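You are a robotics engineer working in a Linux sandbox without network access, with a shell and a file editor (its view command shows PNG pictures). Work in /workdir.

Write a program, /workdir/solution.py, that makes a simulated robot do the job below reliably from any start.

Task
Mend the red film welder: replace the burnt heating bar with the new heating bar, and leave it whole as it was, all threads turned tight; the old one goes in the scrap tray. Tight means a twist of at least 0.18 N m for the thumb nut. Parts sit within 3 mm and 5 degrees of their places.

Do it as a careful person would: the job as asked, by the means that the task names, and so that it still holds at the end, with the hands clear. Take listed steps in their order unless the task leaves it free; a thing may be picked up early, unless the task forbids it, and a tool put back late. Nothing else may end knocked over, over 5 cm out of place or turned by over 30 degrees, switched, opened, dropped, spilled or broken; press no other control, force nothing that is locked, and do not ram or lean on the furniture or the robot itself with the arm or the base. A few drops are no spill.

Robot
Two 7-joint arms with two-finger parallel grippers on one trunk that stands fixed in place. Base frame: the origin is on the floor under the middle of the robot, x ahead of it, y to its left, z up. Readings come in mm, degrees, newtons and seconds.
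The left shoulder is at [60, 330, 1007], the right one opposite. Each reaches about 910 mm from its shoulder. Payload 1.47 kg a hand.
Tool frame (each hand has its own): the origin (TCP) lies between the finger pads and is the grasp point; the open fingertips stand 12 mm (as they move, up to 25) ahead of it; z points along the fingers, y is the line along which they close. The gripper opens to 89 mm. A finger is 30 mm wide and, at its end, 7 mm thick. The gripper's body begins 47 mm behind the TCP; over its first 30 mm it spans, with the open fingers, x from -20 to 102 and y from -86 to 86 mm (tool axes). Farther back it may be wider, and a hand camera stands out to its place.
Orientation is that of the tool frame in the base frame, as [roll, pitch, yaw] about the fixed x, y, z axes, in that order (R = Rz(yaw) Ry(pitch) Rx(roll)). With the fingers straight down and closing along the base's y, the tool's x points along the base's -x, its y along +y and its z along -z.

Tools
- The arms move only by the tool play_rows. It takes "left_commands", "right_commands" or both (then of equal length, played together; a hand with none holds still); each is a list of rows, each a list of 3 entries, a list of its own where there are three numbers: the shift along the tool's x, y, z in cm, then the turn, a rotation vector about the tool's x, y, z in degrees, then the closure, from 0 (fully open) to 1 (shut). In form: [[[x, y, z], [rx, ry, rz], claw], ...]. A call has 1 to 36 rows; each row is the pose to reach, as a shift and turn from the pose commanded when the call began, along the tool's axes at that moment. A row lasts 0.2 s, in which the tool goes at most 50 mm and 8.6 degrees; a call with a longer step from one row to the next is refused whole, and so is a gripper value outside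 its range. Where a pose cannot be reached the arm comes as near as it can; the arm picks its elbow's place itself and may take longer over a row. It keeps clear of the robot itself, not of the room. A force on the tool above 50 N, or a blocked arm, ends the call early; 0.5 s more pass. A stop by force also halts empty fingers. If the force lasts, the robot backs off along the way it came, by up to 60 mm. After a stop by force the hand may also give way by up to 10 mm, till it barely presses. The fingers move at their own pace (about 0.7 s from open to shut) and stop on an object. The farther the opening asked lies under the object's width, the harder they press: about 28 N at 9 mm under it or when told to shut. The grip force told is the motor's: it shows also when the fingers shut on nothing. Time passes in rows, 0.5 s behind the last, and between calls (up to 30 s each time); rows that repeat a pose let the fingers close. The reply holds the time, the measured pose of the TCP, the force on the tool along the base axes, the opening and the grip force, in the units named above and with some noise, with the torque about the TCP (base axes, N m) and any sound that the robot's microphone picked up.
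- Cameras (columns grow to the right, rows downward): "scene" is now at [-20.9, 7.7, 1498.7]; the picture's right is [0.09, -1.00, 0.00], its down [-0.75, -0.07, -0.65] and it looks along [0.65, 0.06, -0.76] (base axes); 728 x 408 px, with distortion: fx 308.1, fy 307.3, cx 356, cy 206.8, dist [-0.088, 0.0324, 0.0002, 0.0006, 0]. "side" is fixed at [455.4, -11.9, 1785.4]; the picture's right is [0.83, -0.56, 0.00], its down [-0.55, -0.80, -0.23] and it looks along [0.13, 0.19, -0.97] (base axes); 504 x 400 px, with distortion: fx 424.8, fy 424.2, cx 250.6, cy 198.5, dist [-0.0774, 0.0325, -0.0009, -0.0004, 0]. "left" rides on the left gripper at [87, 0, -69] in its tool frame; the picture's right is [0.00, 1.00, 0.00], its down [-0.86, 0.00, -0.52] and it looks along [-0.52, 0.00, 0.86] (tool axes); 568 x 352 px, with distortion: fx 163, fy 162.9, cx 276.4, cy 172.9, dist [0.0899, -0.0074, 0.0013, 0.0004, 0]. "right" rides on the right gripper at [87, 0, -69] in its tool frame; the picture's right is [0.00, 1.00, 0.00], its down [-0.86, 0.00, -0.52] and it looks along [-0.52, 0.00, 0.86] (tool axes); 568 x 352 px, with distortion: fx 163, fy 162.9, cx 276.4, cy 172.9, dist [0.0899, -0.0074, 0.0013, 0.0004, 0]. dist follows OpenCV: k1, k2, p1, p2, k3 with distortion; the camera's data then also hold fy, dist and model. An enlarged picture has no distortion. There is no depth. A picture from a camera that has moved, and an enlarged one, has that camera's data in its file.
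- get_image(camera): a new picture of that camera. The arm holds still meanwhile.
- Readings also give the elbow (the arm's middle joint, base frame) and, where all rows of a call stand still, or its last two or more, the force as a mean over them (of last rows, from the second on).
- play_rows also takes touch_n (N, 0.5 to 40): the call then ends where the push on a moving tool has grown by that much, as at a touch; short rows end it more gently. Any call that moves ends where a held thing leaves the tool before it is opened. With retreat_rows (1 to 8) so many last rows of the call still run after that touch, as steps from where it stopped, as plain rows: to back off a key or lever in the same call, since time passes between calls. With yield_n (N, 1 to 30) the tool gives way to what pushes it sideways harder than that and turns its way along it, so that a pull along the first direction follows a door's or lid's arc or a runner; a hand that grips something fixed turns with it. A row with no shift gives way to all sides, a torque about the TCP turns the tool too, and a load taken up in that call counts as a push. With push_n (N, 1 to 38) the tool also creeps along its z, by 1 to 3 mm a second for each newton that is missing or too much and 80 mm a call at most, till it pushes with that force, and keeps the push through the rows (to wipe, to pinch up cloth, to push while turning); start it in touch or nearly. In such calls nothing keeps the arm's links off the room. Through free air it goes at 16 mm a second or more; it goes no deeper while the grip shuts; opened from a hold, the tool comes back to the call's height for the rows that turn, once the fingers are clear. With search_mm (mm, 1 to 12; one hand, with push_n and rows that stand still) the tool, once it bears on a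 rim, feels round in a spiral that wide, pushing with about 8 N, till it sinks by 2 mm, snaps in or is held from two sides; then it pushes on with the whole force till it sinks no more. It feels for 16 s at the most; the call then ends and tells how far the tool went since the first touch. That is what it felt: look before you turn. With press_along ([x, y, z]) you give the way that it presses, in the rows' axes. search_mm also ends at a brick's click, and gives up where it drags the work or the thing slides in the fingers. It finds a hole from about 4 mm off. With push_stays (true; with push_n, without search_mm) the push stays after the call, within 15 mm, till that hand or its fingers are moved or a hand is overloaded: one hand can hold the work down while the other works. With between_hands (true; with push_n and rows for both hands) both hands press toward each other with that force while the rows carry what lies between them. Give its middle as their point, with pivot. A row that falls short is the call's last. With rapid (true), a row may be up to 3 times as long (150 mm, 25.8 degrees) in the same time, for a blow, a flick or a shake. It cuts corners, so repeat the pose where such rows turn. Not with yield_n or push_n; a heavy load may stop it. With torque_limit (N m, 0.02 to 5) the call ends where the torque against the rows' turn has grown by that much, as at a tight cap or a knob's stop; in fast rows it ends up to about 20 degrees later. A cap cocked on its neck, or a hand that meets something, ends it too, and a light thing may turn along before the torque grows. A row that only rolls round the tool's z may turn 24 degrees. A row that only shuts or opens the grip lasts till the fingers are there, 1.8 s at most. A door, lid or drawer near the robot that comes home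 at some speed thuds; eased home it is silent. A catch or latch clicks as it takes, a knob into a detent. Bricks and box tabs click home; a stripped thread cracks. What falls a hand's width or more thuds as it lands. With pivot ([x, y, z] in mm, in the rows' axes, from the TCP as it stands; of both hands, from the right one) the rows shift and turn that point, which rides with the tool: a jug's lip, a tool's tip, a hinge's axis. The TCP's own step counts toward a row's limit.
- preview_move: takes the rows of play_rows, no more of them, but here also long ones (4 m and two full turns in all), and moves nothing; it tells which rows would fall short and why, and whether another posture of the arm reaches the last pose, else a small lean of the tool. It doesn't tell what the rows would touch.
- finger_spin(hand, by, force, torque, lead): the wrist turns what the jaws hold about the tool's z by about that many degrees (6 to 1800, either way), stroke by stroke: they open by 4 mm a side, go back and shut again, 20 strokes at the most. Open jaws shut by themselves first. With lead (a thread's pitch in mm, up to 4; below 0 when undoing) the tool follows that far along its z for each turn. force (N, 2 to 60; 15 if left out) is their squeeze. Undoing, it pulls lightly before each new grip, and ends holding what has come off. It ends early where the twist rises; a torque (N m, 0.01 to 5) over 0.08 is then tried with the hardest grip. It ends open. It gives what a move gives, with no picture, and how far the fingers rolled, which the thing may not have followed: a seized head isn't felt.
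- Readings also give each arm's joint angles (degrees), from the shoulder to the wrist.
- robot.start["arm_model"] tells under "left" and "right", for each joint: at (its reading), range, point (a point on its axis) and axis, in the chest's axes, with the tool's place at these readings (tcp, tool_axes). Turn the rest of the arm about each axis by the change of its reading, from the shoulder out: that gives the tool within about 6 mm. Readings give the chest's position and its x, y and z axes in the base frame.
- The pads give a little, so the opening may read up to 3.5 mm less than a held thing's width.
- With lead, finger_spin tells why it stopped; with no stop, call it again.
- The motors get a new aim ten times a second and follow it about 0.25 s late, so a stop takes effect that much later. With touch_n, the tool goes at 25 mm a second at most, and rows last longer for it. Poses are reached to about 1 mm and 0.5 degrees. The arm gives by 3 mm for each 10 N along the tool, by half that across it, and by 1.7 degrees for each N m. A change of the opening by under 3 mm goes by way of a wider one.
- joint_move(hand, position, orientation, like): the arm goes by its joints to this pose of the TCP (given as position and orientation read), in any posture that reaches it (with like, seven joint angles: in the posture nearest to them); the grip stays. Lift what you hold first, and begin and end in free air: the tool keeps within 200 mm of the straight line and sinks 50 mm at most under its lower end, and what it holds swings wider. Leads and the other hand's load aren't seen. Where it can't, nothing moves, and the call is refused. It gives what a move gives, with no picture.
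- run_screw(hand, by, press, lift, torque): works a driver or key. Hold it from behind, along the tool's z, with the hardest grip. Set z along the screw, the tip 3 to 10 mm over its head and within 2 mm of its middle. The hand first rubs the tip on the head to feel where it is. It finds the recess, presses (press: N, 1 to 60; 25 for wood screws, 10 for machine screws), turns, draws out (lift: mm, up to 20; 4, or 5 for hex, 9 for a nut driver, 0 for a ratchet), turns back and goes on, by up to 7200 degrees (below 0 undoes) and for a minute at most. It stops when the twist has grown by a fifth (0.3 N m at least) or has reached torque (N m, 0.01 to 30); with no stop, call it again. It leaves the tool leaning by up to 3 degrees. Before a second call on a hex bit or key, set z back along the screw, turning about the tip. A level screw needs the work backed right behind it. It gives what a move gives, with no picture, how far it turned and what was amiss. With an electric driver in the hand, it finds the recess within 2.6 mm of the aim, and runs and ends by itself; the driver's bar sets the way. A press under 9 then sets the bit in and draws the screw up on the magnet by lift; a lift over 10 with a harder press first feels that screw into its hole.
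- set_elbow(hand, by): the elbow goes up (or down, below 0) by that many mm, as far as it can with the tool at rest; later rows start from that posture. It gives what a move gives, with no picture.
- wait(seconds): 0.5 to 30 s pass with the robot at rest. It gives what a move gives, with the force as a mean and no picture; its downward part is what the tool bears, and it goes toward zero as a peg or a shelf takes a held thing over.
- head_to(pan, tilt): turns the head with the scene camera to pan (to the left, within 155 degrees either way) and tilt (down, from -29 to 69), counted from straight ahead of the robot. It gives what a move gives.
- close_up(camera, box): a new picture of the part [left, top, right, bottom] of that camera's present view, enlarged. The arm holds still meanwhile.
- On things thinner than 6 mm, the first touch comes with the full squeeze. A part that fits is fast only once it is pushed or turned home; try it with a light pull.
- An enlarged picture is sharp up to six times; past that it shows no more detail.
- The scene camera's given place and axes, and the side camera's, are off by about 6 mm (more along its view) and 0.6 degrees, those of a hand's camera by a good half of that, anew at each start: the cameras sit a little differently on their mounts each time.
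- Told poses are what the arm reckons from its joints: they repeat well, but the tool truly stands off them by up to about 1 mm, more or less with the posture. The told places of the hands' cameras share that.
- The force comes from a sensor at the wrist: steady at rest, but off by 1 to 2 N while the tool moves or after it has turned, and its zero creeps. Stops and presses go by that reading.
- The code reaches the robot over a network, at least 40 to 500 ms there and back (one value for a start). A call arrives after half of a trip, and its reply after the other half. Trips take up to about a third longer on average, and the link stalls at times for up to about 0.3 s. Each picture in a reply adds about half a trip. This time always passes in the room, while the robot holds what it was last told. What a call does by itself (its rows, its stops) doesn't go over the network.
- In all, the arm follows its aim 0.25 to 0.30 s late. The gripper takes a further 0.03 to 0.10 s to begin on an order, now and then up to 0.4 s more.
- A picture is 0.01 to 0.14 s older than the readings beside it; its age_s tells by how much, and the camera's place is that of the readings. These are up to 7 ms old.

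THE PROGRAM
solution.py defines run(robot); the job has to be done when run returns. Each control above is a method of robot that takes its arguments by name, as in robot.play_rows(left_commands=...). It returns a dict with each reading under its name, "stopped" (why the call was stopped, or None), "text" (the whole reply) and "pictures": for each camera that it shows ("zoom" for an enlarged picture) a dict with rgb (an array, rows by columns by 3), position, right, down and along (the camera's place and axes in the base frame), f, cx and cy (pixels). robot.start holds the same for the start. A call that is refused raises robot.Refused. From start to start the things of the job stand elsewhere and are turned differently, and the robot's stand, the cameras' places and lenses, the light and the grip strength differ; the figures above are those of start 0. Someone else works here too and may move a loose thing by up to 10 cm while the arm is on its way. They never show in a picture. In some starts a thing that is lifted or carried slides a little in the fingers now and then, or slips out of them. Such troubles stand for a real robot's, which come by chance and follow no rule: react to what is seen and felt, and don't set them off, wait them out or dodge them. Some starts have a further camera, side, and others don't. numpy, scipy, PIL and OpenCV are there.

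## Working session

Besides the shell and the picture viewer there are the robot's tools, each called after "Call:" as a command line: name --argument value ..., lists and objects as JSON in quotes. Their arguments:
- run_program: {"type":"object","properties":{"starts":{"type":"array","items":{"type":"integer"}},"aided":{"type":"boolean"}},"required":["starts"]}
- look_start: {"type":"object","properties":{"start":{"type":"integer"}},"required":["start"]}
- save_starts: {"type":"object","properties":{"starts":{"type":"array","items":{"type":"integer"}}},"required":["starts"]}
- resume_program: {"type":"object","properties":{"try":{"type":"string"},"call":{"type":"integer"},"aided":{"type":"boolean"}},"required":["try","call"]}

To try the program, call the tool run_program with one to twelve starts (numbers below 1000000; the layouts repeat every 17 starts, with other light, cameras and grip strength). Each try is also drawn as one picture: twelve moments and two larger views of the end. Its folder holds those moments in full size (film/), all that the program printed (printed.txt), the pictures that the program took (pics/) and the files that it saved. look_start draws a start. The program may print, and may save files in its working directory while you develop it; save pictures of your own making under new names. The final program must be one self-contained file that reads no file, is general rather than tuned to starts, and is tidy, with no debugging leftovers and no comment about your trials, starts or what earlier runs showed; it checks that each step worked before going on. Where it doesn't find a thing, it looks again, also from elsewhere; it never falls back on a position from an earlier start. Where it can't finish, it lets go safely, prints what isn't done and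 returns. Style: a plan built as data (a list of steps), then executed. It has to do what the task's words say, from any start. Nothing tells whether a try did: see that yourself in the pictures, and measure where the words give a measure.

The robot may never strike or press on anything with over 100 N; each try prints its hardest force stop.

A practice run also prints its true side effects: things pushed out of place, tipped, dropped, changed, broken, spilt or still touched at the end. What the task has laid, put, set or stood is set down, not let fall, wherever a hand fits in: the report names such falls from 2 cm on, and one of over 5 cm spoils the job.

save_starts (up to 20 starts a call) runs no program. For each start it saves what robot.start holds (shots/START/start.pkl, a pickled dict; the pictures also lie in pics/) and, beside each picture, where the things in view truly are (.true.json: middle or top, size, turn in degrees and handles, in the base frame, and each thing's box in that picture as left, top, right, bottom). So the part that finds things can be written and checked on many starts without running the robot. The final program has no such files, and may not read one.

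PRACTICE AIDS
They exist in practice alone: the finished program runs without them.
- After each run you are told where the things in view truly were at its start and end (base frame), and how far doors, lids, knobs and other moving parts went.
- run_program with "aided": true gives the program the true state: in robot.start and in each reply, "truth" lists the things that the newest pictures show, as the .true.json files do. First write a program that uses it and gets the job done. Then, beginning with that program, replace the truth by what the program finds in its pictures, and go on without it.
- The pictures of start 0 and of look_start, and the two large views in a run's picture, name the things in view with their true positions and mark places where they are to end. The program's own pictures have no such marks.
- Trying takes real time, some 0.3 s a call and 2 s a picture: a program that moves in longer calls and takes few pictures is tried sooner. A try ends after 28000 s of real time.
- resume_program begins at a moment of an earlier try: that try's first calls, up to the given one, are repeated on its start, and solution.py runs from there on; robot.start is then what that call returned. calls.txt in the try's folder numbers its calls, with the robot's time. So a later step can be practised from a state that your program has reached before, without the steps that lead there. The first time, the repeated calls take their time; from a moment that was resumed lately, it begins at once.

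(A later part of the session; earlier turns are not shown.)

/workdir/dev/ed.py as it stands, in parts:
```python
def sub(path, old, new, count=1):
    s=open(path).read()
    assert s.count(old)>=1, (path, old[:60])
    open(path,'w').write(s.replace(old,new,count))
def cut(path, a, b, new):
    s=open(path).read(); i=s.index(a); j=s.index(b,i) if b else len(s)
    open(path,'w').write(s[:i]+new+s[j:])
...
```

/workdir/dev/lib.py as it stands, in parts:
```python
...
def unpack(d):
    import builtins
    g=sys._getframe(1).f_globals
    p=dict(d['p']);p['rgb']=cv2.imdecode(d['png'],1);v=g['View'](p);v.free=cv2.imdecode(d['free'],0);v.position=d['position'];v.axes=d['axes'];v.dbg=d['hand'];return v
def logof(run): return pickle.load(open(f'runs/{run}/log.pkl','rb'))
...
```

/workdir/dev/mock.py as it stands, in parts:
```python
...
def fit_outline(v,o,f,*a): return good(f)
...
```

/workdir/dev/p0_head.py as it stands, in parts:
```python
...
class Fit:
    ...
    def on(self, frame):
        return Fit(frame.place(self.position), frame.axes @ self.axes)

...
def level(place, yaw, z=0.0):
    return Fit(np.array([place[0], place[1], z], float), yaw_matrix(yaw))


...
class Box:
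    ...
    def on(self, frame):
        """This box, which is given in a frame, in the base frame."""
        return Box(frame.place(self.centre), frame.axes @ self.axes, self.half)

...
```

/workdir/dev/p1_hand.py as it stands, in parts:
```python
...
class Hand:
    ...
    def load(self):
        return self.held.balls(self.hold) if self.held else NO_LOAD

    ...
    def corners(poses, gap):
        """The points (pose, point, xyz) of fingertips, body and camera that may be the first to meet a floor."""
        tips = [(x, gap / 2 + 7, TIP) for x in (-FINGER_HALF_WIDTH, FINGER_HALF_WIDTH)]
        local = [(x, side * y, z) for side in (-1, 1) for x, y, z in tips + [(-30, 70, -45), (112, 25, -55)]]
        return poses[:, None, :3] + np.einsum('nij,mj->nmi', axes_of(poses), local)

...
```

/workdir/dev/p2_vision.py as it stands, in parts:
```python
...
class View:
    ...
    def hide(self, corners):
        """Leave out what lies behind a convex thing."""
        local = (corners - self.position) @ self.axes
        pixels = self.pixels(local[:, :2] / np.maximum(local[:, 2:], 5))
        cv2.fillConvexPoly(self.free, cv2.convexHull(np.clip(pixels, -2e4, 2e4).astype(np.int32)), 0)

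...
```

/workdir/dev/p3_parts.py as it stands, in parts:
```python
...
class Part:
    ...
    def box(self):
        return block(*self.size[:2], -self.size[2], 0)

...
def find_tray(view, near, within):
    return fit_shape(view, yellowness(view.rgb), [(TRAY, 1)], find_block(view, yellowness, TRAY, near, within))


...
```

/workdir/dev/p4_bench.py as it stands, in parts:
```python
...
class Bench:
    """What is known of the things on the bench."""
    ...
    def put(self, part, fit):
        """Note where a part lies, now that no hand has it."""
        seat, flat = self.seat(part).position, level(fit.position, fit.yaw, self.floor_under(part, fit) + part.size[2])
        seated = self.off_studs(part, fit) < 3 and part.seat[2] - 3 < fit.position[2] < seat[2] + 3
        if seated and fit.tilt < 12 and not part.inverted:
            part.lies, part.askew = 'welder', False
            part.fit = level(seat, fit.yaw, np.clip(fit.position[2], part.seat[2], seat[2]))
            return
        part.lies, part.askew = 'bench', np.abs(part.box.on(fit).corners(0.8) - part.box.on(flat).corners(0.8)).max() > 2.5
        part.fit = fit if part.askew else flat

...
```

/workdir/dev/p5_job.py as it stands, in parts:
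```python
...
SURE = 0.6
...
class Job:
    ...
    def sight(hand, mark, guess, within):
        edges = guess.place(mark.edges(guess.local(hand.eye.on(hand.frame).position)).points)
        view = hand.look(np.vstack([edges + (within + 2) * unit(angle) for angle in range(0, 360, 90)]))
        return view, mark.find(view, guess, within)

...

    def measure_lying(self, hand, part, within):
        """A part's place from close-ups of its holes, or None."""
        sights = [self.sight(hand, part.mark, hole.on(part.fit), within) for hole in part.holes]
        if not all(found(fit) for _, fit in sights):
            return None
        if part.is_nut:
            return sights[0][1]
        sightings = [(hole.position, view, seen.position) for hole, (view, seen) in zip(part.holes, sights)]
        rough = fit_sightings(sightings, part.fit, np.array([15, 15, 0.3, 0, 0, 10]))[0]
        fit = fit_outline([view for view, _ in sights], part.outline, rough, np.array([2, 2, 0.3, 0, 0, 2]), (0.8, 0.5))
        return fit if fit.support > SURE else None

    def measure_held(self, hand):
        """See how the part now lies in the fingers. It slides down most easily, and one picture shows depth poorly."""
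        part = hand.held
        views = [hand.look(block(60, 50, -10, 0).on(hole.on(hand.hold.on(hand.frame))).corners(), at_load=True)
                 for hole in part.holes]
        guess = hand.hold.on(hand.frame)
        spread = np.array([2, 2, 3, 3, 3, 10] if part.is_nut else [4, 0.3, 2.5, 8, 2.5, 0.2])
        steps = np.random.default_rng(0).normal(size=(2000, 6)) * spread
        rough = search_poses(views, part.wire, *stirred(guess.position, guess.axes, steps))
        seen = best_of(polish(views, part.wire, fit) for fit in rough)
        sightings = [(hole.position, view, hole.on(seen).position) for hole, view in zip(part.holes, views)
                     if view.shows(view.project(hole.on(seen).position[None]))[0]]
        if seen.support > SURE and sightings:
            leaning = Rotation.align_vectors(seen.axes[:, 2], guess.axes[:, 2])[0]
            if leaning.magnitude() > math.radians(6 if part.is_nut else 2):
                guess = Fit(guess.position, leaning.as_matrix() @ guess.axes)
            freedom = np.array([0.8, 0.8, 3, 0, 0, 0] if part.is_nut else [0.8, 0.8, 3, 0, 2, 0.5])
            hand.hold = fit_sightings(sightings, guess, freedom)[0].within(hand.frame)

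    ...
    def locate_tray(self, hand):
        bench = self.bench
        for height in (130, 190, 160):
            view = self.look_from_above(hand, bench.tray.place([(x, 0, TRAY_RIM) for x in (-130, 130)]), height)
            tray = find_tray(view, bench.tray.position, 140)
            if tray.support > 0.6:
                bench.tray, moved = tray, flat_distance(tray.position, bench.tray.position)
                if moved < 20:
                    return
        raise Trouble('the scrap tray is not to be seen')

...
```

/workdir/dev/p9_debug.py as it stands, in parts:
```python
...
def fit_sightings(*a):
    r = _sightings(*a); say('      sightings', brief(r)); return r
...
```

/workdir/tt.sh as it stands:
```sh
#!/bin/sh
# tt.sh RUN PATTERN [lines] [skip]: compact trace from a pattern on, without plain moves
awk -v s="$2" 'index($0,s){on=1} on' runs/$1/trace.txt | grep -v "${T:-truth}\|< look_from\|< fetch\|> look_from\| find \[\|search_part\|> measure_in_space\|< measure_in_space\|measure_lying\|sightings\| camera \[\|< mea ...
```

```bash
cd /workdir && sed -n 330,539p dev/p2_vision.py
```

```text
        along = self.view.project(points + np.einsum('nij,nj->ni', axes[pose], wire.tangents[point])) - pixels
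        bins = np.round(np.arctan2(along[:, 0], -along[:, 1]) * BINS / math.pi).astype(int) % BINS
        cells = np.clip((pixels + 0.5) * self.shrink + 1, 0, np.array(self.maps.shape[:0:-1]) - 1).astype(int)
        return np.bincount(pose, self.maps[bins, cells[:, 1], cells[:, 0]], len(positions)) / shown.sum(axis=1)


def stirred(positions, axes, steps):
    """Many poses, each shifted along and turned about its own axes."""
    return (positions + np.einsum('...ij,...j->...i', axes, steps[:, :3]),
            axes @ Rotation.from_rotvec(steps[:, 3:], degrees=True).as_matrix())


def polish(views, wire, fit):
    """Fit a solid closely to its edges. For the support, each view may be a little off by itself."""
    fit = fit_outline(views, wire, fit, 2 * wire.levers, (1.0, 0.7, 0.5))
    singles = [fit_outline([view], wire, fit, 0.4 * wire.levers, (0.8, 0.7)) for view in views]
    fit.support = float(np.average([single.support for single in singles], weights=[single.seen + 1e-6 for single in singles]))
    return fit


def search_poses(views, wire, positions, axes, likely=lambda positions, axes: 1.0):
    """From many poses that a solid may have, the few at which its edges lie best on those in the views."""
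    random, spot, tries = np.random.default_rng(0), positions.mean(axis=0), 50

    def merits(positions, axes):
        return sum(field.agreement(wire, positions, axes) for field in fields) * likely(positions, axes)

    for blur, keep in ((3.0, 60), (1.5, 20), (0.8, 6)):
        fields = [EdgeField(view, spot, blur) for view in views]
        best = np.argsort(-merits(positions, axes))[:keep]
        positions, axes = positions[best], axes[best]
        for _ in range(3):
            sizes = np.outer(np.tile(np.linspace(0, 1.5 * blur, tries), keep), wire.levers)
            steps = random.normal(size=sizes.shape) * sizes * (random.random(sizes.shape) < 0.6)
            positions, axes = stirred(positions.repeat(tries, axis=0), axes.repeat(tries, axis=0), steps)
            best = merits(positions, axes).reshape(keep, tries).argmax(axis=1) + tries * np.arange(keep)
            positions, axes = positions[best], axes[best]
    return [Fit(*pose) for pose in zip(positions, axes)]


def best_of(fits):
    return max(fits, key=lambda fit: fit.support * min(fit.seen, 0.4))


@dataclass
class Mark:
    """A small round feature with the edges near it, by which a thing is located closely."""
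    outline: Outline
    radius: float
    turns: tuple = (0,)

    def edges(self, eye):
        """The edges that show from the eye."""
        return self.outline

    def find(self, view, guess, within):
        grain, eye = max(0.3, within / 50, 0.8 / view.scale_at(guess.position)), guess.local(view.position)
        edges = self.edges(eye)
        flat = edges.flattened(eye)
        chart = Map(view, guess.position, within + flat.radius + 2, grain, guess.axes)
        fits = [fit_outline([view], edges, place.moved([0, 0, 0, 0, 0, turn]), np.array([4, 4, 3, 0, 0, 10]))
                for place in match_outline(chart, flat, (0,), within, 1.3, 0.03, 4, 2) + [guess] for turn in self.turns]
        return max(fits, key=lambda fit: fit.support * min(fit.seen, 0.7))

    def rim(self, place, more=0.0):
        return np.array([place + (self.radius + more) * unit(angle) for angle in range(0, 360, 60)])


@dataclass
class Stud(Mark):
    """The top of a bare stud. The outline is that of the ground it stands in, which may be firm or loose."""
    thread: float = 0.0
    firm: bool = True
    covers: tuple = ()

    def edges(self, eye, ground=True):
        toward, slope = unit(bearing(eye)), math.hypot(*eye[:2]) / eye[2]
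        aside, rim = np.cross(UP, toward), ring(self.radius, 24)
        sides = np.array([side * self.radius * aside - UP * depth for side in (-1, 1)
                          for depth in np.linspace(2, self.thread, min(8, int(self.thread * slope)))]).reshape(-1, 3)
        edges = (ring(self.radius - 1, 20) + rim.on(level((0, 0), 0, -1.2)).only(rim.points @ toward < 0.1 + 3 * (slope < 0.5))
                 + ring(self.radius, 24, 2.0).on(level((0, 0), 0, -self.thread)).only(rim.points @ toward > 0)
                 + Outline(sides, np.tile(UP, (len(sides), 1)), np.ones(len(sides))))
        if not ground:
            return edges
        points = self.outline.points
        rays = points + np.linspace(0.005, 0.3, 60)[:, None, None] * (eye - points)
        stud = (np.linalg.norm(rays[..., :2], axis=-1) < self.radius + 0.5) & (rays[..., 2] < 0)
        return edges + self.outline.only(~np.any([stud] + [box.distance(rays) < 0.8 for box in self.covers], axis=(0, 1)))

    def find(self, view, guess, within):
        rough = super().find(view, guess, within)
        edges = self.edges(guess.local(view.position), self.firm)
        fit = fit_outline([view], edges, rough, np.array([0.6, 0.6, 0.6 * self.firm, 0, 0, self.firm]), (0.8, 0.5, 0.4))
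        return Fit(fit.position, fit.axes, rough.support, rough.seen)


def ray_miss(view, point, sighted, fix=None):
    """How far (mm, right and down in the picture) a point lies beside the line of sight to another."""
    return (view.project(point, fix) - view.project(sighted)) / view.scale_at(sighted)


def fit_sightings(sightings, guess, freedom):
    """Move a frame so that its points lie where they were seen; sightings are (point, view, place found)."""
    def misses(by):
        return np.concatenate([ray_miss(view, guess.moved(by).place(point), place) for point, view, place in sightings])

    scale = np.maximum(freedom, 1e-3)
    best = optimize.least_squares(lambda x: np.append(misses(x * scale) / 0.2, x), np.zeros(6)).x * scale
    return guess.moved(best), np.abs(misses(best)).max()


def solve_camera(sightings, guess):
    """A camera's correction and a thing's frame that agree with the sightings, and how far each then misses."""
    scale = np.array([3, 3, 3, 0.4, 0.4, 0.4, 30, 30, 0.7, 10])

    def misses(x):
        frame = guess.moved([*x[6:9], 0, 0, x[9]])
        return np.array([ray_miss(view, frame.place(point), place, x[:6]) for point, view, place in sightings])

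    x = optimize.least_squares(lambda x: np.append(misses(x * scale) / 0.15, x), np.zeros(10)).x
    x = optimize.least_squares(lambda x: np.append(np.arcsinh(misses(x * scale) / 0.15), x), x).x * scale
    return x[:6], guess.moved([*x[6:8], 0, 0, 0, x[9]]), np.linalg.norm(misses(x), axis=1)


def tints(rgb):
    """How much redder than green, and greener than blue, colours are; alike in light and shade."""
    tones = np.log(np.maximum(rgb, 0) + 8.0)
    return tones[..., 0] - tones[..., 1], tones[..., 1] - tones[..., 2]


def ramp(values, low, high):
    return np.clip((values - low) / (high - low), 0, 1)


def redness(rgb):
    red, yellow = tints(rgb)
    return ramp(red, 0.42, 0.7) * ramp(red - yellow, -0.25, 0.05)


def yellowness(rgb):
    red, yellow = tints(rgb)
    return ramp(yellow - red, 0.55, 0.95)


def warmth(rgb):
    return ramp(tints(rgb)[0], -0.15, 0.2)


def brassiness(rgb):
    red, yellow = tints(rgb)
    return ramp(yellow, 0.65, 0.95) * ramp(yellow - red, 0.2, 0.5)


def greyness(rgb):
    return 1 - ramp(np.hypot(*tints(rgb)), 0.2, 0.42)


def shade_at(views, shades, points):
    """For rows of points: the mean of the views' shades there, counting what is hidden as a half."""
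    pixels = [view.project(points) for view in views]
    return np.mean([np.where(view.shows(at), view.sample(shade, at), 0.5) for view, shade, at in zip(views, shades, pixels)],
                   axis=(0, 2))


def match_patch(chart, shade, size, angles, margin, within, pair=0.0):
    """Where a rectangle (or a pair side by side) on a map has most of a shade and its margin least."""
    layers = np.dstack([shade * chart.valid, chart.valid]).astype(np.float32)
    middle = (np.array(shade.shape[::-1]) - 1) / 2
    near = chart.near(within)
    inner, outer = (tuple(2 * round(side / chart.grain / 2) + 1 for side in np.add(size, more)) for more in (0, 2 * margin))
    best = Fit(chart.centre, np.eye(3))
    for angle in angles:
        turn = cv2.getRotationMatrix2D(tuple(middle), float(angle), 1.0)
        turned = cv2.warpAffine(layers, turn, shade.shape[::-1])
        inside, whole = (cv2.boxFilter(turned, -1, box, normalize=False, borderType=cv2.BORDER_CONSTANT)
                         for box in (inner, outer))
        around, area = whole - inside, np.prod(inner)
        score = (inside[..., 0] / (0.7 * inside[..., 1] + 0.3 * area)
                 - around[..., 0] / (0.7 * around[..., 1] + 0.3 * (np.prod(outer) - area)))
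        score = near * np.minimum(*(np.roll(score, side * round(pair / 2 / chart.grain), axis=0) for side in (-1, 1)))
        row, column = np.unravel_index(score.argmax(), score.shape)
        if score[row, column] > best.support:
            place = chart.place(cv2.invertAffineTransform(turn) @ [column, row, 1])
            best = Fit(place, yaw_matrix(angle), float(score[row, column]))
    return best


def fit_shape(view, shade, shape, start):
    """Slide and turn a shape on its plane until it has the shade. Its boxes, drawn in order, come with weights."""
    gain = ((2 * shade - 1) * view.free).astype(np.float32)

    def drawn(by):
        fit, image = Fit(start.position + [by[0], by[1], 0], yaw_matrix(start.yaw + by[2])), np.zeros_like(view.free)
        for box, weight in shape:
            pixels = view.project(box.on(fit).corners())
            if np.abs(pixels).max() < 5000:
                cv2.fillConvexPoly(image, cv2.convexHull(np.round(pixels * 16).astype(np.int32)), 255 * weight, cv2.LINE_AA, 4)
        return fit, image

    change = np.zeros(3)
    for size in (1.0, 1.0, 0.3):
        simplex = change + size * np.vstack([np.zeros(3), np.diag([20.0, 20.0, 5.0])])
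        change = optimize.minimize(lambda by: -float(np.vdot(drawn(by)[1], gain)), change, method='Nelder-Mead',
                                   options=dict(initial_simplex=simplex, xatol=0.3, fatol=np.inf, maxfev=150)).x
    fit, image = drawn(change)
    visible = image * view.free / 255
    fit.support = float((visible * shade).sum() / (visible.sum() + 30))
    fit.seen = float(view.shows(view.project(np.vstack([box.on(fit).corners(0.7) for box, weight in shape if weight == 1]))).mean())
    return fit
```

```bash
cd /workdir && ./tt.sh 029_start55 "STEP 5" 120
```

```text
 295.5 STEP 5 call 125
 295.5 > scrap [burnt]
 295.5 > locate_tray [left]
 301.1 #23 find_tray [., [667.17 188.43 0.], 140] -> ([663.86 188.22 0.] y91.4 t0.0 s0.83/1.00) 
 301.1 > fetch [burnt, .]
 301.1 < plan_fetch [burnt, -> Carry(255 right hold ([0. 0. 17.8] y180.0 t180.0) to ([622.61 -175.41 748.] y-88.6) RELAY) cpu 17.1
 301.1 > pick [right, burnt, ([0. 0. 17.8] y180.0 t180.0)]
 301.1 > locate_welder [right, [inner, outer], [710.02 -152.28 849.8 104.09 0. 0.]]
 323.6 > sight_welder [right, [inner, outer], ([710.02 -152.28 0.] y-75.9), 5, [20 20 1 0 0 5]]
 323.6 < sight_welder -> True 
 323.6 > take [right, burnt, [709.48 -152.06 809.8 104.07 -0. 0.], 34]
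 328.4 c134 r n9 {'touch_n': 6.0} [709.2, -153.1, 809.9] [-180.0, -0.1, 103.9] g34.0/0 F [-0.1, -0.2, -0.2]
 329.9 > lift [right, burnt, ([0. 0. 17.8] y180.0 t180.0)]
 333.1 < pick -> True 
 333.1 > set_down [right, options]
 333.1 > place_for [right, options]
 333.1 < place_for -> [[622.61 -175.41 765.8 91.37 -0. 0.], ([622.61 -175.41 748.] y-88.6)] 
 335.8 > measure_held [right]
 335.8 HELD burnt change [0.5 0. -1.1] t0.6 err None tilt 0.7/None
 339.6 > lower [right, [622.6 -175.06 766.91 91.47 0.58 -0.]]
 341.4 c142 r n6 {'touch_n': 5.0} [622.1, -176.4, 771.1] [179.9, -0.5, 91.5] g18.1/28 F [-0.4, -0.4, -0.5]
 344.1 c143 r n9 {'touch_n': 3.0} [622.3, -175.7, 765.8] [179.9, -0.3, 91.6] g18.1/28 F [0.1, 0.1, 0.7]
 344.1 < lower -> -0.95 
 344.1 > release [right, ([623.11 -175.4 748.] y-88.5)]
 346.6 < plan_fetch [burnt, -> Carry(131 left hold ([-4.59 0. 21.13] y-0.0 t160.0) to ([663.86 188.22 752.] y-88.6) ) cpu 4.5
 346.6 > pick [left, burnt, ([-4.59 0. 21.13] y-0.0 t160.0)]
 346.6 > calibrate [left, burnt]
 346.6 > locate_part [left, burnt, [589.62 -145.34 838. -41.91 0. 0.], 20]
 357.1 < locate_part -> True 
 373.5 < pick -> False cpu 3.7
 373.5 < plan_fetch [burnt, -> Carry(inf None hold None to None ) 
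 373.5 > nudge [burnt]
 373.5 < plan_nudge [burnt, [left, right]] -> Nudge(left [625. -177. 774. -28. 25. 0.] by [19. -10. 0.] moves ['burnt']) cpu 3.8
 384.2 c165 l n13 {'touch_n': 3.0} [624.0, -176.9, 775.8] [-179.9, -25.0, -28.3] g0.0/22 F [-0.3, 0.0, 0.8]
 386.0 c166 l n6 {'push_n': 4.0} [643.8, -187.6, 775.8] [-179.9, -25.1, -28.4] g0.0/22 F [-1.1, 1.8, 4.8]
 387.4 > measure_anew [left, burnt, ([641.99 -186.72 745.22] y-88.4)]
 391.6 #36 search_pose ([641.92 -186.16 744.84] y-89.6 t1.3 s0.63/0.57) cpu 8.8
 391.6 < plan_fetch [burnt, -> Carry(inf None hold None to None ) 
 391.6 > nudge [burnt]
 391.6 < plan_nudge [burnt, [left, right]] -> Nudge(left [644. -187. 774. -30. 25. 0.] by [-0. 22. 0.] moves ['burnt']) cpu 2.0
 406.8 c175 l n12 {'touch_n': 3.0} [643.6, -187.6, 776.0] [-180.0, -24.8, -29.6] g0.0/22 F [0.3, 0.0, 0.8]
 408.6 c176 l n6 {'push_n': 4.0} [644.0, -165.2, 775.7] [179.9, -25.0, -29.5] g0.0/22 F [0.4, -0.9, 3.7]
 410.0 > measure_anew [left, burnt, ([641.78 -164.16 744.84] y-89.6 t1.3)]
 414.2 #37 search_pose ([643.55 -169.52 745.09] y-87.4 t3.7 s0.54/0.71) cpu 6.6
 414.2 < plan_fetch [burnt, -> Carry(inf None hold None to None ) 
 414.2 > nudge [burnt]
 414.2 < plan_nudge [burnt, [left, right]] -> Nudge(left [645. -171. 774. -27. 25. 0.] by [-10. -20. 0.] moves ['burnt']) cpu 2.4
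 428.7 c185 l n12 {'touch_n': 3.0} [644.8, -170.7, 775.7] [-179.9, -25.0, -27.5] g0.0/23 F [0.1, 0.3, 0.4]
 430.5 c186 l n6 {'push_n': 4.0} [634.3, -190.5, 775.8] [-179.9, -25.1, -27.5] g0.0/22 F [-0.5, 1.8, 5.1]
 432.7 > measure_anew [left, burnt, ([633.15 -189.07 748.] y-87.4)]
 436.9 #38 search_pose ([634.67 -187.31 745.28] y-87.6 t2.0 s0.69/0.59) cpu 6.3
 436.9 < plan_fetch [burnt, -> Carry(169 left hold ([-41.54 0. 1.36] y-0.0 t150.0) to ([663.69 195.22 752.] y-88.6) ) cpu 2.4
 436.9 > pick [left, burnt, ([-41.54 0. 1.36] y-0.0 t150.0)]
 436.9 > locate_part [left, burnt, [635.43 -222.44 807.49 -88.67 30.42 2.24]]
 436.9 > measure_anew [left, burnt, ([634.67 -187.31 745.28] y-87.6 t2.0)]
 451.2 #39 search_pose ([634.54 -187.71 744.63] y-87.6 t1.8 s0.64/0.59) cpu 8.6
 451.2 < locate_part -> True cpu 8.7
 451.2 < pick -> False cpu 8.7
 451.2 < plan_fetch [burnt, -> Carry(inf None hold None to None ) 
 451.2 > nudge [burnt]
 451.2 < plan_nudge [burnt, [left, right]] -> Nudge(left [637. -189. 773. -28. 25. 0.] by [-19. -12. 0.] moves ['burnt']) cpu 1.7
 467.1 c201 l n12 {'touch_n': 3.0} [636.1, -188.8, 775.8] [180.0, -25.2, -27.7] g0.0/24 F [0.4, -0.3, 0.7]
 469.0 c202 l n6 {'push_n': 4.0} [617.9, -200.6, 775.7] [179.8, -25.3, -27.6] g0.0/22 F [1.2, -0.3, 3.1]
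 471.2 > measure_anew [left, burnt, ([615.96 -199.5 744.63] y-87.6 t1.8)]
 475.2 #40 search_pose ([618.04 -199.4 744.59] y-87.2 t0.1 s0.66/0.62) cpu 7.5
 475.2 < plan_fetch [burnt, -> Carry(inf None hold None to None ) 
 475.2 > nudge [burnt]
 475.2 < plan_nudge [burnt, [left, right]] -> Nudge(left [619. -201. 773. -57. 25. 0.] by [19. 12. 0.] moves ['burnt']) cpu 3.0
 490.8 c211 l n13 {'touch_n': 3.0} [617.8, -201.6, 775.9] [179.8, -25.0, -57.3] g0.0/22 F [0.4, -0.2, 0.5]
 492.6 c212 l n6 {'push_n': 4.0} [637.2, -190.5, 775.9] [179.8, -25.2, -57.3] g0.0/22 F [-1.0, -0.6, 4.7]
 494.0 > measure_anew [left, burnt, ([636.55 -187.5 744.59] y-87.2 t0.1)]
 498.3 #41 search_pose ([637.15 -189.46 745.28] y-83.7 t10.5 s0.53/0.57) cpu 8.4
 498.3 ! fetch the burnt could not be picked up
 498.3 ! scrap the burnt could not be picked up
 498.3 > recover []
 509.2 STEP 5 call 221
 509.2 > scrap [burnt]
 509.2 > locate_tray [left]
 513.4 #42 find_tray [., [663.86 188.22 0.], 140] -> ([663.65 188.71 0.] y90.9 t0.0 s0.83/1.00) 
 513.4 > fetch [burnt, .]
 513.4 < plan_fetch [burnt, -> Carry(301 right hold ([40. 1.66 17.97] y180.0 t168.0) to ([622.61 -175.41 748.] y-88.6) RELAY) cpu 8.1
 513.4 > pick [right, burnt, ([40. 1.66 17.97] y180.0 t168.0)]
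 513.4 > locate_part [right, burnt, [639.38 -229.24 803.67 96.31 -0.68 -1.55]]
 513.4 > measure_anew [right, burnt, ([637.15 -189.46 745.28] y-83.7 t10.5)]
 530.4 #43 search_pose ([636.73 -187.95 747.5] y-83.8 t0.2 s0.73/0.54) cpu 7.4
 530.4 < locate_part -> True cpu 7.6
 530.4 < pick -> False cpu 7.6
 530.4 < plan_fetch [burnt, -> Carry(inf None hold None to None ) 
 530.4 > nudge [burnt]
 530.4 < plan_nudge [burnt, [left, right]] -> Nudge(left [638. -190. 776. -54. 25. 0.] by [-20. 9. 0.] moves ['burnt']) cpu 2.9
 551.4 c233 l n12 {'touch_n': 3.0} [637.2, -189.7, 775.7] [179.8, -24.9, -53.6] g0.0/23 F [0.0, -0.1, -0.1]
 553.2 c234 l n6 {'push_n': 4.0} [618.2, -181.3, 775.8] [179.9, -25.2, -53.6] g0.0/22 F [0.4, -0.2, 4.6]
 555.6 > measure_anew [left, burnt, ([616.59 -179.07 748.] y-83.8)]
 560.2 #44 search_pose ([619.32 -182.73 744.62] y-80.3 t1.0 s0.67/0.61) cpu 9.1
 560.2 < plan_fetch [burnt, -> Carry(inf None hold None to None ) 
 560.2 > nudge [burnt]
 560.2 < plan_nudge [burnt, [left, right]] -> Nudge(left [621. -183. 773. -20. 25. 0.] by [17. 14. 0.] moves ['burnt']) cpu 4.6
 579.4 c243 l n12 {'touch_n': 3.0} [621.1, -182.9, 775.5] [179.9, -24.8, -20.2] g0.0/22 F [-0.1, 0.1, 0.7]
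 581.3 c244 l n6 {'push_n': 4.0} [638.1, -169.3, 775.8] [179.9, -24.9, -20.2] g0.0/22 F [-2.2, 0.9, 4.9]
 583.5 > measure_anew [left, burnt, ([636.24 -168.67 744.62] y-80.3 t1.0)]
 588.2 #45 search_pose none s0.00/ cpu 7.0
 588.2 > refind [burnt]
 605.6 > measure_anew [right, burnt, ([644.03 -365.51 797.99] y-175.9)]
 629.4 #49 search_pose none s0.00/ cpu 7.7
 629.4 > measure_anew [right, burnt, ([496.81 -218.14 771.95] y-126.0)]
 641.6 #50 search_pose none s0.00/ cpu 8.2
 641.6 > measure_anew [right, burnt, ([649.38 -186.06 798.53] y101.1)]
 654.6 #51 search_pose ([634.17 -170.39 747.69] y101.6 t0.2 s0.75/0.53) cpu 8.5
 654.6 FOUND burnt bench [634.2 -170.4 743.7] y-78 t0 askew true None
 654.6 < plan_fetch [burnt, -> Carry(inf None hold None to None ) 
 654.6 > nudge [burnt]
 654.6 < plan_nudge [burnt, [left, right]] -> Nudge(left [636. -172. 776. -48. 25. 0.] by [-15. 16. 0.] moves ['burnt']) cpu 3.9
 677.0 c275 l n12 {'touch_n': 3.0} [635.2, -172.3, 775.7] [179.9, -24.8, -48.2] g0.0/21 F [0.3, -0.1, 0.6]
 679.0 c276 l n6 {'push_n': 4.0} [621.0, -157.2, 775.6] [179.9, -25.2, -48.3] g0.0/22 F [1.7, -1.6, 3.7]
 680.6 > measure_anew [left, burnt, ([619.56 -153.92 748.] y-78.4)]
 686.2 #52 search_pose ([620.27 -157.5 745.18] y-78.3 t1.4 s0.64/0.62) cpu 11.0
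 686.2 < plan_fetch [burnt, -> Carry(inf None hold None to None ) 
 686.2 > nudge [burnt]
 686.2 < plan_nudge [burnt, [left, right]] -> Nudge(left [622. -159. 774. -48. 25. 0.] by [15. -16. 0.] moves ['burnt']) cpu 3.1
 706.0 c285 l n12 {'touch_n': 3.0} [622.0, -158.7, 775.7] [179.9, -25.2, -48.0] g0.0/22 F [-0.4, 0.2, 0.5]
```

View /workdir/runs/029_start55/film.png

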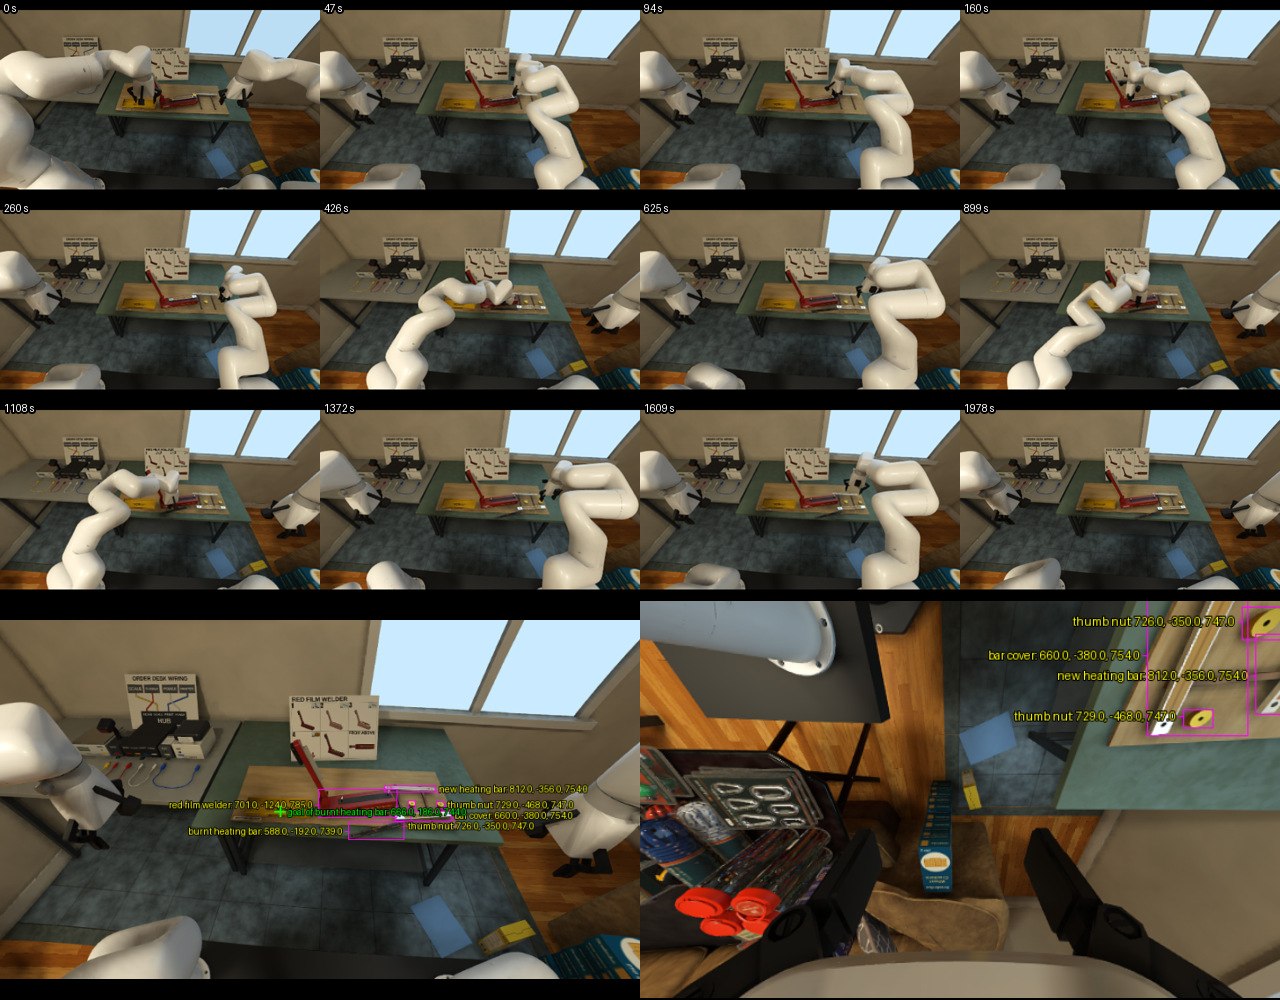

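```bash
cd /workdir && for r in runs/029_start* runs/028_start*; do echo $(basename $r) $(grep "< measure_lying" $r/trace.txt | sed 's/.*Fit(\[ *[-0-9.]* *[-0-9.]* *\([0-9.]*\) *\].* s\([0-9.]*\).*/\1/' ); done; grep -h "> calibrate" runs/029_start*/trace.txt | sed 's/.*calibrate//' | sort | uniq -c; grep -n "camera \[" runs/029_start55/trace.txt | cut -c1-230
```

```text
029_start52 752.33 757.26 748.32 754.61 754.77
029_start53 751.53 758.15 748.37 755.77 754.84
029_start54 751.55 759.21 758.85 747.96 748.09 754.49 754.33
029_start55 745.22
029_start56 751.19 756.26 756.39 748.06 754.02 753.68
029_start60 751.78 757.68 747.88 754.92 754.83
029_start61 751.28 758.97 759.38 747.28 747.4 755.1 755.4 755.56
029_start62 752.19 755.62 755.68 757.91 757.65 754.59 755.13
029_start63 751.56 757.67 747.56 754.65 754.11
029_start64 751.01 757.18 757.46 747.62 753.63 753.99
029_start65 751.01 750.97 750.85 750.87 751.08 750.93 750.97
029_start66 751.23
028_start36 747.71 751.87 757.6 747.6 747.65 757.6 754.16 754.27
028_start37 751.8 759.24 759.14
028_start38
028_start40
028_start41 813.85 747. 751.05 755.8 756.09 757.07 746.98 754.01 798.05 754.63 754.69
028_start42 751.99 758.9 758.06 757.95 748.07 747.98 748.23 754.5 754.37 754.4
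028_start43 752.19 758.19 757.79
028_start44
028_start45 759.22 792.91 752.51 756.47 756.36 758.74 758.35 754.76 755.44
028_start47 754.15 751.77 753.53 753.39 758.04 747.84 747.96 754.66
028_start49
028_start50 747.7 747.51 750.48 758.1 758.14 746.49 753.26 753.48 754.29
      1  [left, bar cover]
      1  [left, burnt heating bar]
      8  [left, outer thumb nut]
      1  [left, thumb nut at the hinge]
      4  [right, new heating bar]
      5  [right, outer thumb nut]
33:   25.1       camera [ 0.02  0.03 -0.   -0.    0.   -0.  ] Fit([ 709.96 -149.77    0.  ] y-75.8 t0.0 s0.00/0.00) [0.]
36:   27.2       camera [ 0.35  1.16  0.22 -0.05  0.03 -0.03] Fit([ 710.85 -150.97    0.  ] y-75.7 t0.0 s0.00/0.00) [0. 0.]
39:   29.3       camera [-0.44  1.61  2.47 -0.14 -0.13  0.35] Fit([ 710.28 -152.02    0.  ] y-75.9 t0.0 s0.00/0.00) [0.02 0.04 0.03]
42:   31.0       camera [-0.31  1.85  2.45 -0.05 -0.18  0.36] Fit([ 710.27 -152.01    0.  ] y-75.9 t0.0 s0.00/0.00) [0.03 0.05 0.03 0.01]
46:   33.4       camera [-0.37  1.71  2.39 -0.1  -0.17  0.35] Fit([ 710.12 -152.02    0.  ] y-75.8 t0.0 s0.00/0.00) [0.05 0.06 0.05 0.03 0.01 0.01]
49:   36.0       camera [-0.4   1.74  2.38 -0.09 -0.15  0.34] Fit([ 710.11 -152.03    0.  ] y-75.8 t0.0 s0.00/0.00) [0.06 0.06 0.04 0.03 0.01 0.02 0.02]
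275:  361.0       camera [ 0.   -0.02  0.    0.    0.   -0.  ] Fit([ 623.67 -175.39  745.22] y-88.1 t0.0 s0.00/0.00) [0.]
278:  363.8       camera [-0.58 -0.34  0.2   0.01 -0.03 -0.01] Fit([ 623.62 -176.24  745.22] y-88.1 t0.0 s0.00/0.00) [0. 0.]
281:  366.8       camera [-0.14 -0.46  1.31 -0.02 -0.02 -0.01] Fit([ 623.18 -176.03  745.22] y-88.0 t0.0 s0.00/0.00) [0.01 0.01 0.01]
284:  368.6       camera [ 0.49  0.07 -0.55  0.24 -0.25  0.24] Fit([ 623.36 -176.07  745.22] y-88.0 t0.0 s0.00/0.00) [0.06 0.64 0.04 0.06]
288:  370.6       camera [ 1.49  0.2   0.35  0.27 -0.6   0.41] Fit([ 622.46 -176.31  745.22] y-88.4 t0.0 s0.00/0.00) [0.13 0.35 0.06 0.09 0.   0.07]
292:  373.5       camera [ 1.4  -0.83  0.07 -0.11 -0.57  0.31] Fit([ 622.64 -176.27  745.22] y-88.4 t0.0 s0.00/0.00) [0.21 0.19 0.15 0.47 0.05 0.13 0.07 0.15]
```

```bash
cd /workdir && ./py <<'E'
from dev.ed import *
cut(J,"    def measure_lying(self, hand, part, within):","    def measure_held(self, hand):",'''    def measure_lying(self, hand, part, within):
        """A flat part's place from close-ups of its holes, or None. Its height is known better than they tell it."""
        views, fits = zip(*[self.sight(hand, part.mark, hole.on(part.fit), within) for hole in part.holes])
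        if not all(map(found, fits)):
            return None
        fit, eye, top = fits[0], views[0].position, part.fit.position[2]
        if not part.is_nut:
            sightings = [(hole.position, view, seen.position) for hole, view, seen in zip(part.holes, views, fits)]
            rough = fit_sightings(sightings, part.fit, np.array([15, 15, 0.3, 0, 0, 10]))[0]
            fit = fit_outline(views, part.outline, rough, np.array([2, 2, 0.3, 0, 0, 2]), (0.8, 0.5))
        place = eye + (fit.position - eye) * (eye[2] - top) / (eye[2] - fit.position[2])
        return level(place, fit.yaw, top) if fit.support > SURE else None

''')
sub(J,"""            tray = find_tray(view, bench.tray.position, 140)
            if tray.support > 0.6:""","""            for part in bench.parts:
                if part.lies == 'bench':
                    view.hide(part.box.on(part.fit).corners())
            tray = find_tray(view, bench.tray.position, 140)
            if tray.support > 0.5:""")
E
cat dev/ed.py | head -30; sed -n '/def measure_lying/,/def measure_held/p' dev/p5_job.py | tail -5
./py <<'E'
from dev.lib import *
load('p0_head','p2_vision','p1_hand','p3_parts','p4_bench','p5_job')
for run,ks,bar in (('029_start66',(26,31,32,33),level((552,405),92,752)),('029_start65',(47,48,49),level((576,226),-90,752))):
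    L=logof(run)
    for k in ks:
        v=unpack(L[k][2][0]);near=L[k][2][1]
        a=find_tray(v,near,140); v.hide(Bench().old_bar.box.on(bar).corners()); b=find_tray(v,near,140)
        c=find_tray(v,near+[120,-300,0],60)
        print(run,k,a.position.round(1),round(a.support,2),b.position.round(1),round(b.support,2),'elsewhere',round(c.support,2))
E
```

```text
def sub(path, old, new, count=1):
    s=open(path).read()
    assert s.count(old)>=1, (path, old[:60])
    open(path,'w').write(s.replace(old,new,count))
def cut(path, a, b, new):
    s=open(path).read(); i=s.index(a); j=s.index(b,i) if b else len(s)
    open(path,'w').write(s[:i]+new+s[j:])
G='dev/p0_head.py'; H='dev/p1_hand.py'; V='dev/p2_vision.py'; P='dev/p3_parts.py'; B='dev/p4_bench.py'; J='dev/p5_job.py'; D='dev/p9_debug.py'
            fit = fit_outline(views, part.outline, rough, np.array([2, 2, 0.3, 0, 0, 2]), (0.8, 0.5))
        place = eye + (fit.position - eye) * (eye[2] - top) / (eye[2] - fit.position[2])
        return level(place, fit.yaw, top) if fit.support > SURE else None

    def measure_held(self, hand):
029_start66 26 [550.6 404.4   0. ] 0.78 [550.6 404.4   0. ] 0.79 elsewhere 0.0
029_start66 31 [550.5 404.4   0. ] 0.59 [550.5 404.4   0. ] 0.69 elsewhere 0.0
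029_start66 32 [551.8 404.    0. ] 0.56 [551.8 404.    0. ] 0.66 elsewhere 0.0
029_start66 33 [551.1 403.9   0. ] 0.57 [551.1 403.9   0. ] 0.67 elsewhere 0.0
029_start65 47 [577.1 226.9   0. ] 0.6 [577.1 226.9   0. ] 0.7 elsewhere 0.0
029_start65 48 [578.1 228.9   0. ] 0.56 [578.1 228.9   0. ] 0.66 elsewhere 0.0
029_start65 49 [577.9 226.7   0. ] 0.59 [577.9 226.7   0. ] 0.69 elsewhere 0.0
```

```bash
cd /workdir && ./py <<'E'
from dev.ed import *
sub(J,"if tray.support > 0.5:","if tray.support > 0.4:")
sub(B,"""        part.lies, part.askew = 'bench', np.abs(part.box.on(fit).corners(0.8) - part.box.on(flat).corners(0.8)).max() > 2.5
""","""        rise = (part.box.on(fit).corners(0.8) - part.box.on(flat).corners(0.8))[:, 2]
        part.lies, part.askew = 'bench', rise.max() > 2.5 or rise.min() < -4.5
""")
E
./tt.sh 029_start62 "STEP 6" 75
```

```text
 458.9 STEP 6 call 176
 458.9 > fit_on_studs [new]
 458.9 > fetch [new, .]
 458.9 < plan_fetch [new, -> Carry(114 right hold ([10.4 0.84 31.4] y180.0 t149.5) to ([733.14 121.16 792.] y-93.1) ) cpu 2.9
 458.9 > pick [right, new, ([10.4 0.84 31.4] y180.0 t149.5)]
 458.9 > calibrate [right, new]
 458.9 > locate_part [right, new, [682.63 -162.79 848. 15.03 0. 0.], 20]
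 467.1 < locate_part -> True 
 479.9 < pick -> False cpu 2.4
 479.9 < plan_fetch [new, -> Carry(99 right hold ([10.4 0.84 31.4] y180.0 t149.5) to ([733.14 121.16 792.] y-93.1) ) cpu 4.2
 479.9 > pick [right, new, ([10.4 0.84 31.4] y180.0 t149.5)]
 479.9 > locate_part [right, new, [728.8 -174.35 817.41 94.91 29.82 -6.92]]
 488.3 < locate_part -> True 
 488.3 > take [right, new, [728.87 -173.05 777.47 94.93 29.82 -6.92], 34]
 492.3 c198 r n8 {'touch_n': 6.0} [727.9, -172.6, 777.7] [173.5, -29.9, 94.5] g34.0/0 F [0.0, -0.4, 0.2]
 493.5 > lift [right, new, ([10.4 0.84 31.4] y180.0 t149.5)]
 496.6 < pick -> True 
 496.6 > locate_welder [right, [inner, outer], [728.68 96.66 858.79 90.36 29.82 -6.92]]
 502.1 > sight_welder [right, [inner, outer], ([733.14 121.16 0.] y-93.1), 5, [20 20 1 0 0 5]]
 502.1 < sight_welder -> True 
 502.1 > measure_held [right]
 502.1 HELD new change [-0.2 -0.3 -5.1] t2.3 err None tilt 2.3/None
 502.1 > lay_aside [new]
 502.1 > fetch [new, .]
 502.1 > set_down [right, options]
 502.1 > place_for [right, options]
 502.1 < place_for -> [[678.58 -165.96 785.84 93.24 27.68 -5.87], ([680.89 -142.05 758.] y-88.8)] 
 511.3 > measure_held [right]
 511.3 HELD new change [0. -0.1 -0.1] t0.1 err None tilt 0.3/None
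 515.0 > lower [right, [678.63 -165.99 785.91 93.2 27.75 -5.87]]
 516.9 c211 r n6 {'touch_n': 5.0} [677.6, -164.6, 789.2] [174.4, -27.7, 93.2] g18.4/28 F [0.1, 0.1, -0.4]
 519.3 c212 r n9 {'touch_n': 3.0} [678.1, -165.2, 782.5] [174.4, -27.7, 93.2] g18.4/28 F [0.1, 0.0, -0.5]
 520.9 c213 r n10 {'touch_n': 3.0} [678.0, -164.6, 779.7] [174.5, -27.7, 93.2] g18.4/28 F [0.0, 0.1, -0.2]
 520.9 < lower -> -5.85 
 520.9 > release [right, ([680.7 -141.58 758.] y-88.6)]
 523.4 ! fit_on_studs the new has to be taken hold of anew
 523.4 > recover []
 526.7 STEP 6 call 217
 526.7 > fit_on_studs [new]
 526.7 > fetch [new, .]
 526.7 < plan_fetch [new, -> Carry(67 left hold ([-4.61 -0.84 21.17] y-0.0 t159.2) to ([734.48 121.54 792.] y-93.0) ) cpu 3.4
 526.7 > pick [left, new, ([-4.61 -0.84 21.17] y-0.0 t159.2)]
 526.7 > locate_part [left, new, [677.56 -138.74 819.26 -90.82 19.89 6.38]]
 536.4 < locate_part -> True 
 536.4 > take [left, new, [676.41 -140.7 779.17 -90.7 19.89 6.38], 34]
 540.5 c223 l n8 {'touch_n': 6.0} [677.1, -139.7, 779.4] [-173.7, -19.8, -90.8] g34.0/0 F [-0.1, 0.4, 0.1]
 541.7 > lift [left, new, ([-4.61 -0.84 21.17] y-0.0 t159.2)]
 544.8 < pick -> True 
 544.8 > locate_welder [left, [inner, outer], [731.56 124.62 858.26 -95.2 19.89 6.38]]
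 547.9 > sight_welder [left, [inner, outer], ([734.48 121.54 0.] y-93.0), 5, [20 20 1 0 0 5]]
 547.9 < sight_welder -> True 
 547.9 > measure_held [left]
 547.9 HELD new change [0.1 -0.8 -0.3] t0.2 err None tilt 0.4/None
 555.0 > slide_on [left, [730.57 124.65 813.57 -94.73 20.12 6.39]]
 562.2 c234 l n33 {'touch_n': 3.0} [731.1, 125.3, 813.9] [-173.8, -20.1, -94.5] g18.4/29 F [0.1, -0.1, 0.1]
 562.2 > measure_held [left]
 562.2 HELD new change [-0.1 0.2 -6.9] t4.4 err None tilt 4.2/None
 562.2 < slide_on -> True cpu 3.1
 562.2 > release [left, ([732.7 121.41 792.] y-93.1 t4.2)]
 568.0 STEP 7 call 238
 568.0 > fit_on_studs [bar cover]
 568.0 > fetch [bar cover, .]
 568.0 < plan_fetch [bar cover, -> Carry(21 left hold ([0. -0.84 17.84] y0.0 t174.0) to ([732.7 121.41 800.] y-93.1) ) 
 568.0 > pick [left, bar cover, ([0. -0.84 17.84] y0.0 t174.0)]
 568.0 > locate_part [left, bar cover, [598.68 -134.17 815.66 -88.66 0. 6.]]
 570.9 < locate_part -> True 
 570.9 > take [left, bar cover, [598.67 -134.06 775.3 -88.7 -0. 6.], 42]
 575.5 c243 l n9 {'touch_n': 6.0} [599.0, -132.8, 775.2] [-174.0, -0.1, -88.6] g42.0/0 F [-0.2, -0.3, 0.2]
 576.8 > lift [left, bar cover, ([0. -0.84 17.84] y0.0 t174.0)]
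 579.9 < pick -> True 
 579.9 > locate_welder [left, [inner, outer], [730.01 121.55 854.66 -93.07 0. 6.]]
 583.1 > sight_welder [left, [inner, outer], ([732.7 121.41 0.] y-93.1), 5, [20 20 1 0 0 5]]
 583.1 < sight_welder -> True 
 583.1 > measure_held [left]
 583.1 HELD bar change [0.8 -0.8 1.1] t4.7 err None tilt 4.6/None
```

```bash
cd /workdir && cat slips.sh drops.sh | cut -c1-300; ./slips.sh 029_start53 029_start61 029_start62 029_start65 029_start66 | cut -c1-170; grep -H FOUND runs/029_start{53,61,62,65,66}/trace.txt | sed 's/runs.029_//; s/.trace.txt//' | cut -c1-150
```

```text
#!/bin/sh
cd /workdir; for r in "$@"; do python3 - $r <<'X'
import sys,re
L=open(f'runs/{sys.argv[1]}/trace.txt').read().split('\n')
for i,l in enumerate(L):
    if 'left the tool' in l:
        j=max(k for k in range(i) if '> lift' in L[k]); name=re.search(r'lift \[\w+, ([^,]*)',L[j])[1]
        p0=[re.search(r'(\[[^\]]*\]) \[',x)[1] for x in L[j-4:j] if re.search(r' c\d+ ',x)][-1:]
        key='nut' if 'nut' in name else name
        tr=[x.split('truth')[1] for x in L[i+1:i+12] if 'truth' in x and key in x][:2]
        print(sys.argv[1],name,'lift at',L[j].split()[0],p0,'| stop',l.split()[0],re.search(r'n\d+',l)[0],re.search(r'(\[[^\]]*\]) \[',l)[1],re.search(r'row \d+',l)[0],'|',tr)
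X
done
#!/bin/sh
# drops.sh RUNS... : each fall and what was found
cd /workdir; python3 - "$@" <<'X'
import sys,re
short=lambda s:re.sub(r'thumb nut at the hinge|outer thumb nut','nut',s).replace(' heating bar','').replace('bar cover','cover')
for run in sys.argv[1:]:
    last=None;n=0;sup=[]
    for l in open(f'runs/{run}/trace.txt'):
        if 'search_pose' in l: sup.append(re.search(r'#(\d+)',l)[1]+':'+re.search(r' s([\d.]+)/',l)[1][1:])
        if '> refind [' in l: sup=[]
        if 'DROP' in l: last=None;drop='D'+str([int(float(x)) for x in re.search(r'\[(.*)\]',l)[1].split()[:3]])
        if 'held thing' in l or 'left the tool' in l and 'STOP' in l: last=None;drop='SLIP'
        if 'FOUND' in l:
            s=re.sub(r'\s+',' ',short(l.split('FOUND')[1])).replace('.0','').strip()
            if s!=last: print(run[-7:].replace('tart',''),drop if last is None and 'drop' in dir() else '-',s,' '.join(sup[:4]),'n%d'%len(sup))
            last=s
X
029_start61 thumb nut at the hinge lift at 717.9 ['[555.2, 1.6, 768.9]'] | stop 720.3 n8 [554.9, 1.9, 794.5] row 8 | []
029_start62 outer thumb nut lift at 233.2 ['[726.1, 24.4, 836.8]'] | stop 235.3 n8 [726.4, 25.7, 860.4] row 8 | []
029_start65 bar cover lift at 341.8 ['[602.7, -106.2, 818.5]'] | stop 354.9 n24 [728.4, 254.9, 805.0] row 24 | []
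029_start65 burnt heating bar lift at 404.4 ['[603.1, -105.3, 810.0]'] | stop 406.6 n8 [603.0, -105.2, 835.4] row 8 | []
029_start66 outer thumb nut lift at 243.4 ['[716.0, 34.3, 835.4]'] | stop 256.2 n23 [697.4, 532.1, 809.2] row 23 | []
start53:  405.6 FOUND thumb nut at the hinge welder [725.4 233.  813. ] y104 t0   true None
start53:  453.5 FOUND thumb nut at the hinge bench [550.6 153.8 747. ] y-119 t0   true None
start61:  735.4 FOUND thumb nut at the hinge bench [555.1   2.5 747. ] y-1 t0   true None
start62:  242.7 FOUND outer thumb nut welder [728.3  26.5 812.6] y26 t0   true None
start65:  381.7 FOUND bar cover bench [717.2 256.8 744. ] y-90 t0   true None
start65:  418.4 FOUND burnt heating bar welder [ 603.6 -105.5  788. ] y-97 t0   true None
start66:  268.2 FOUND outer thumb nut bench [674.8 508.5 747. ] y2 t0   true None
```

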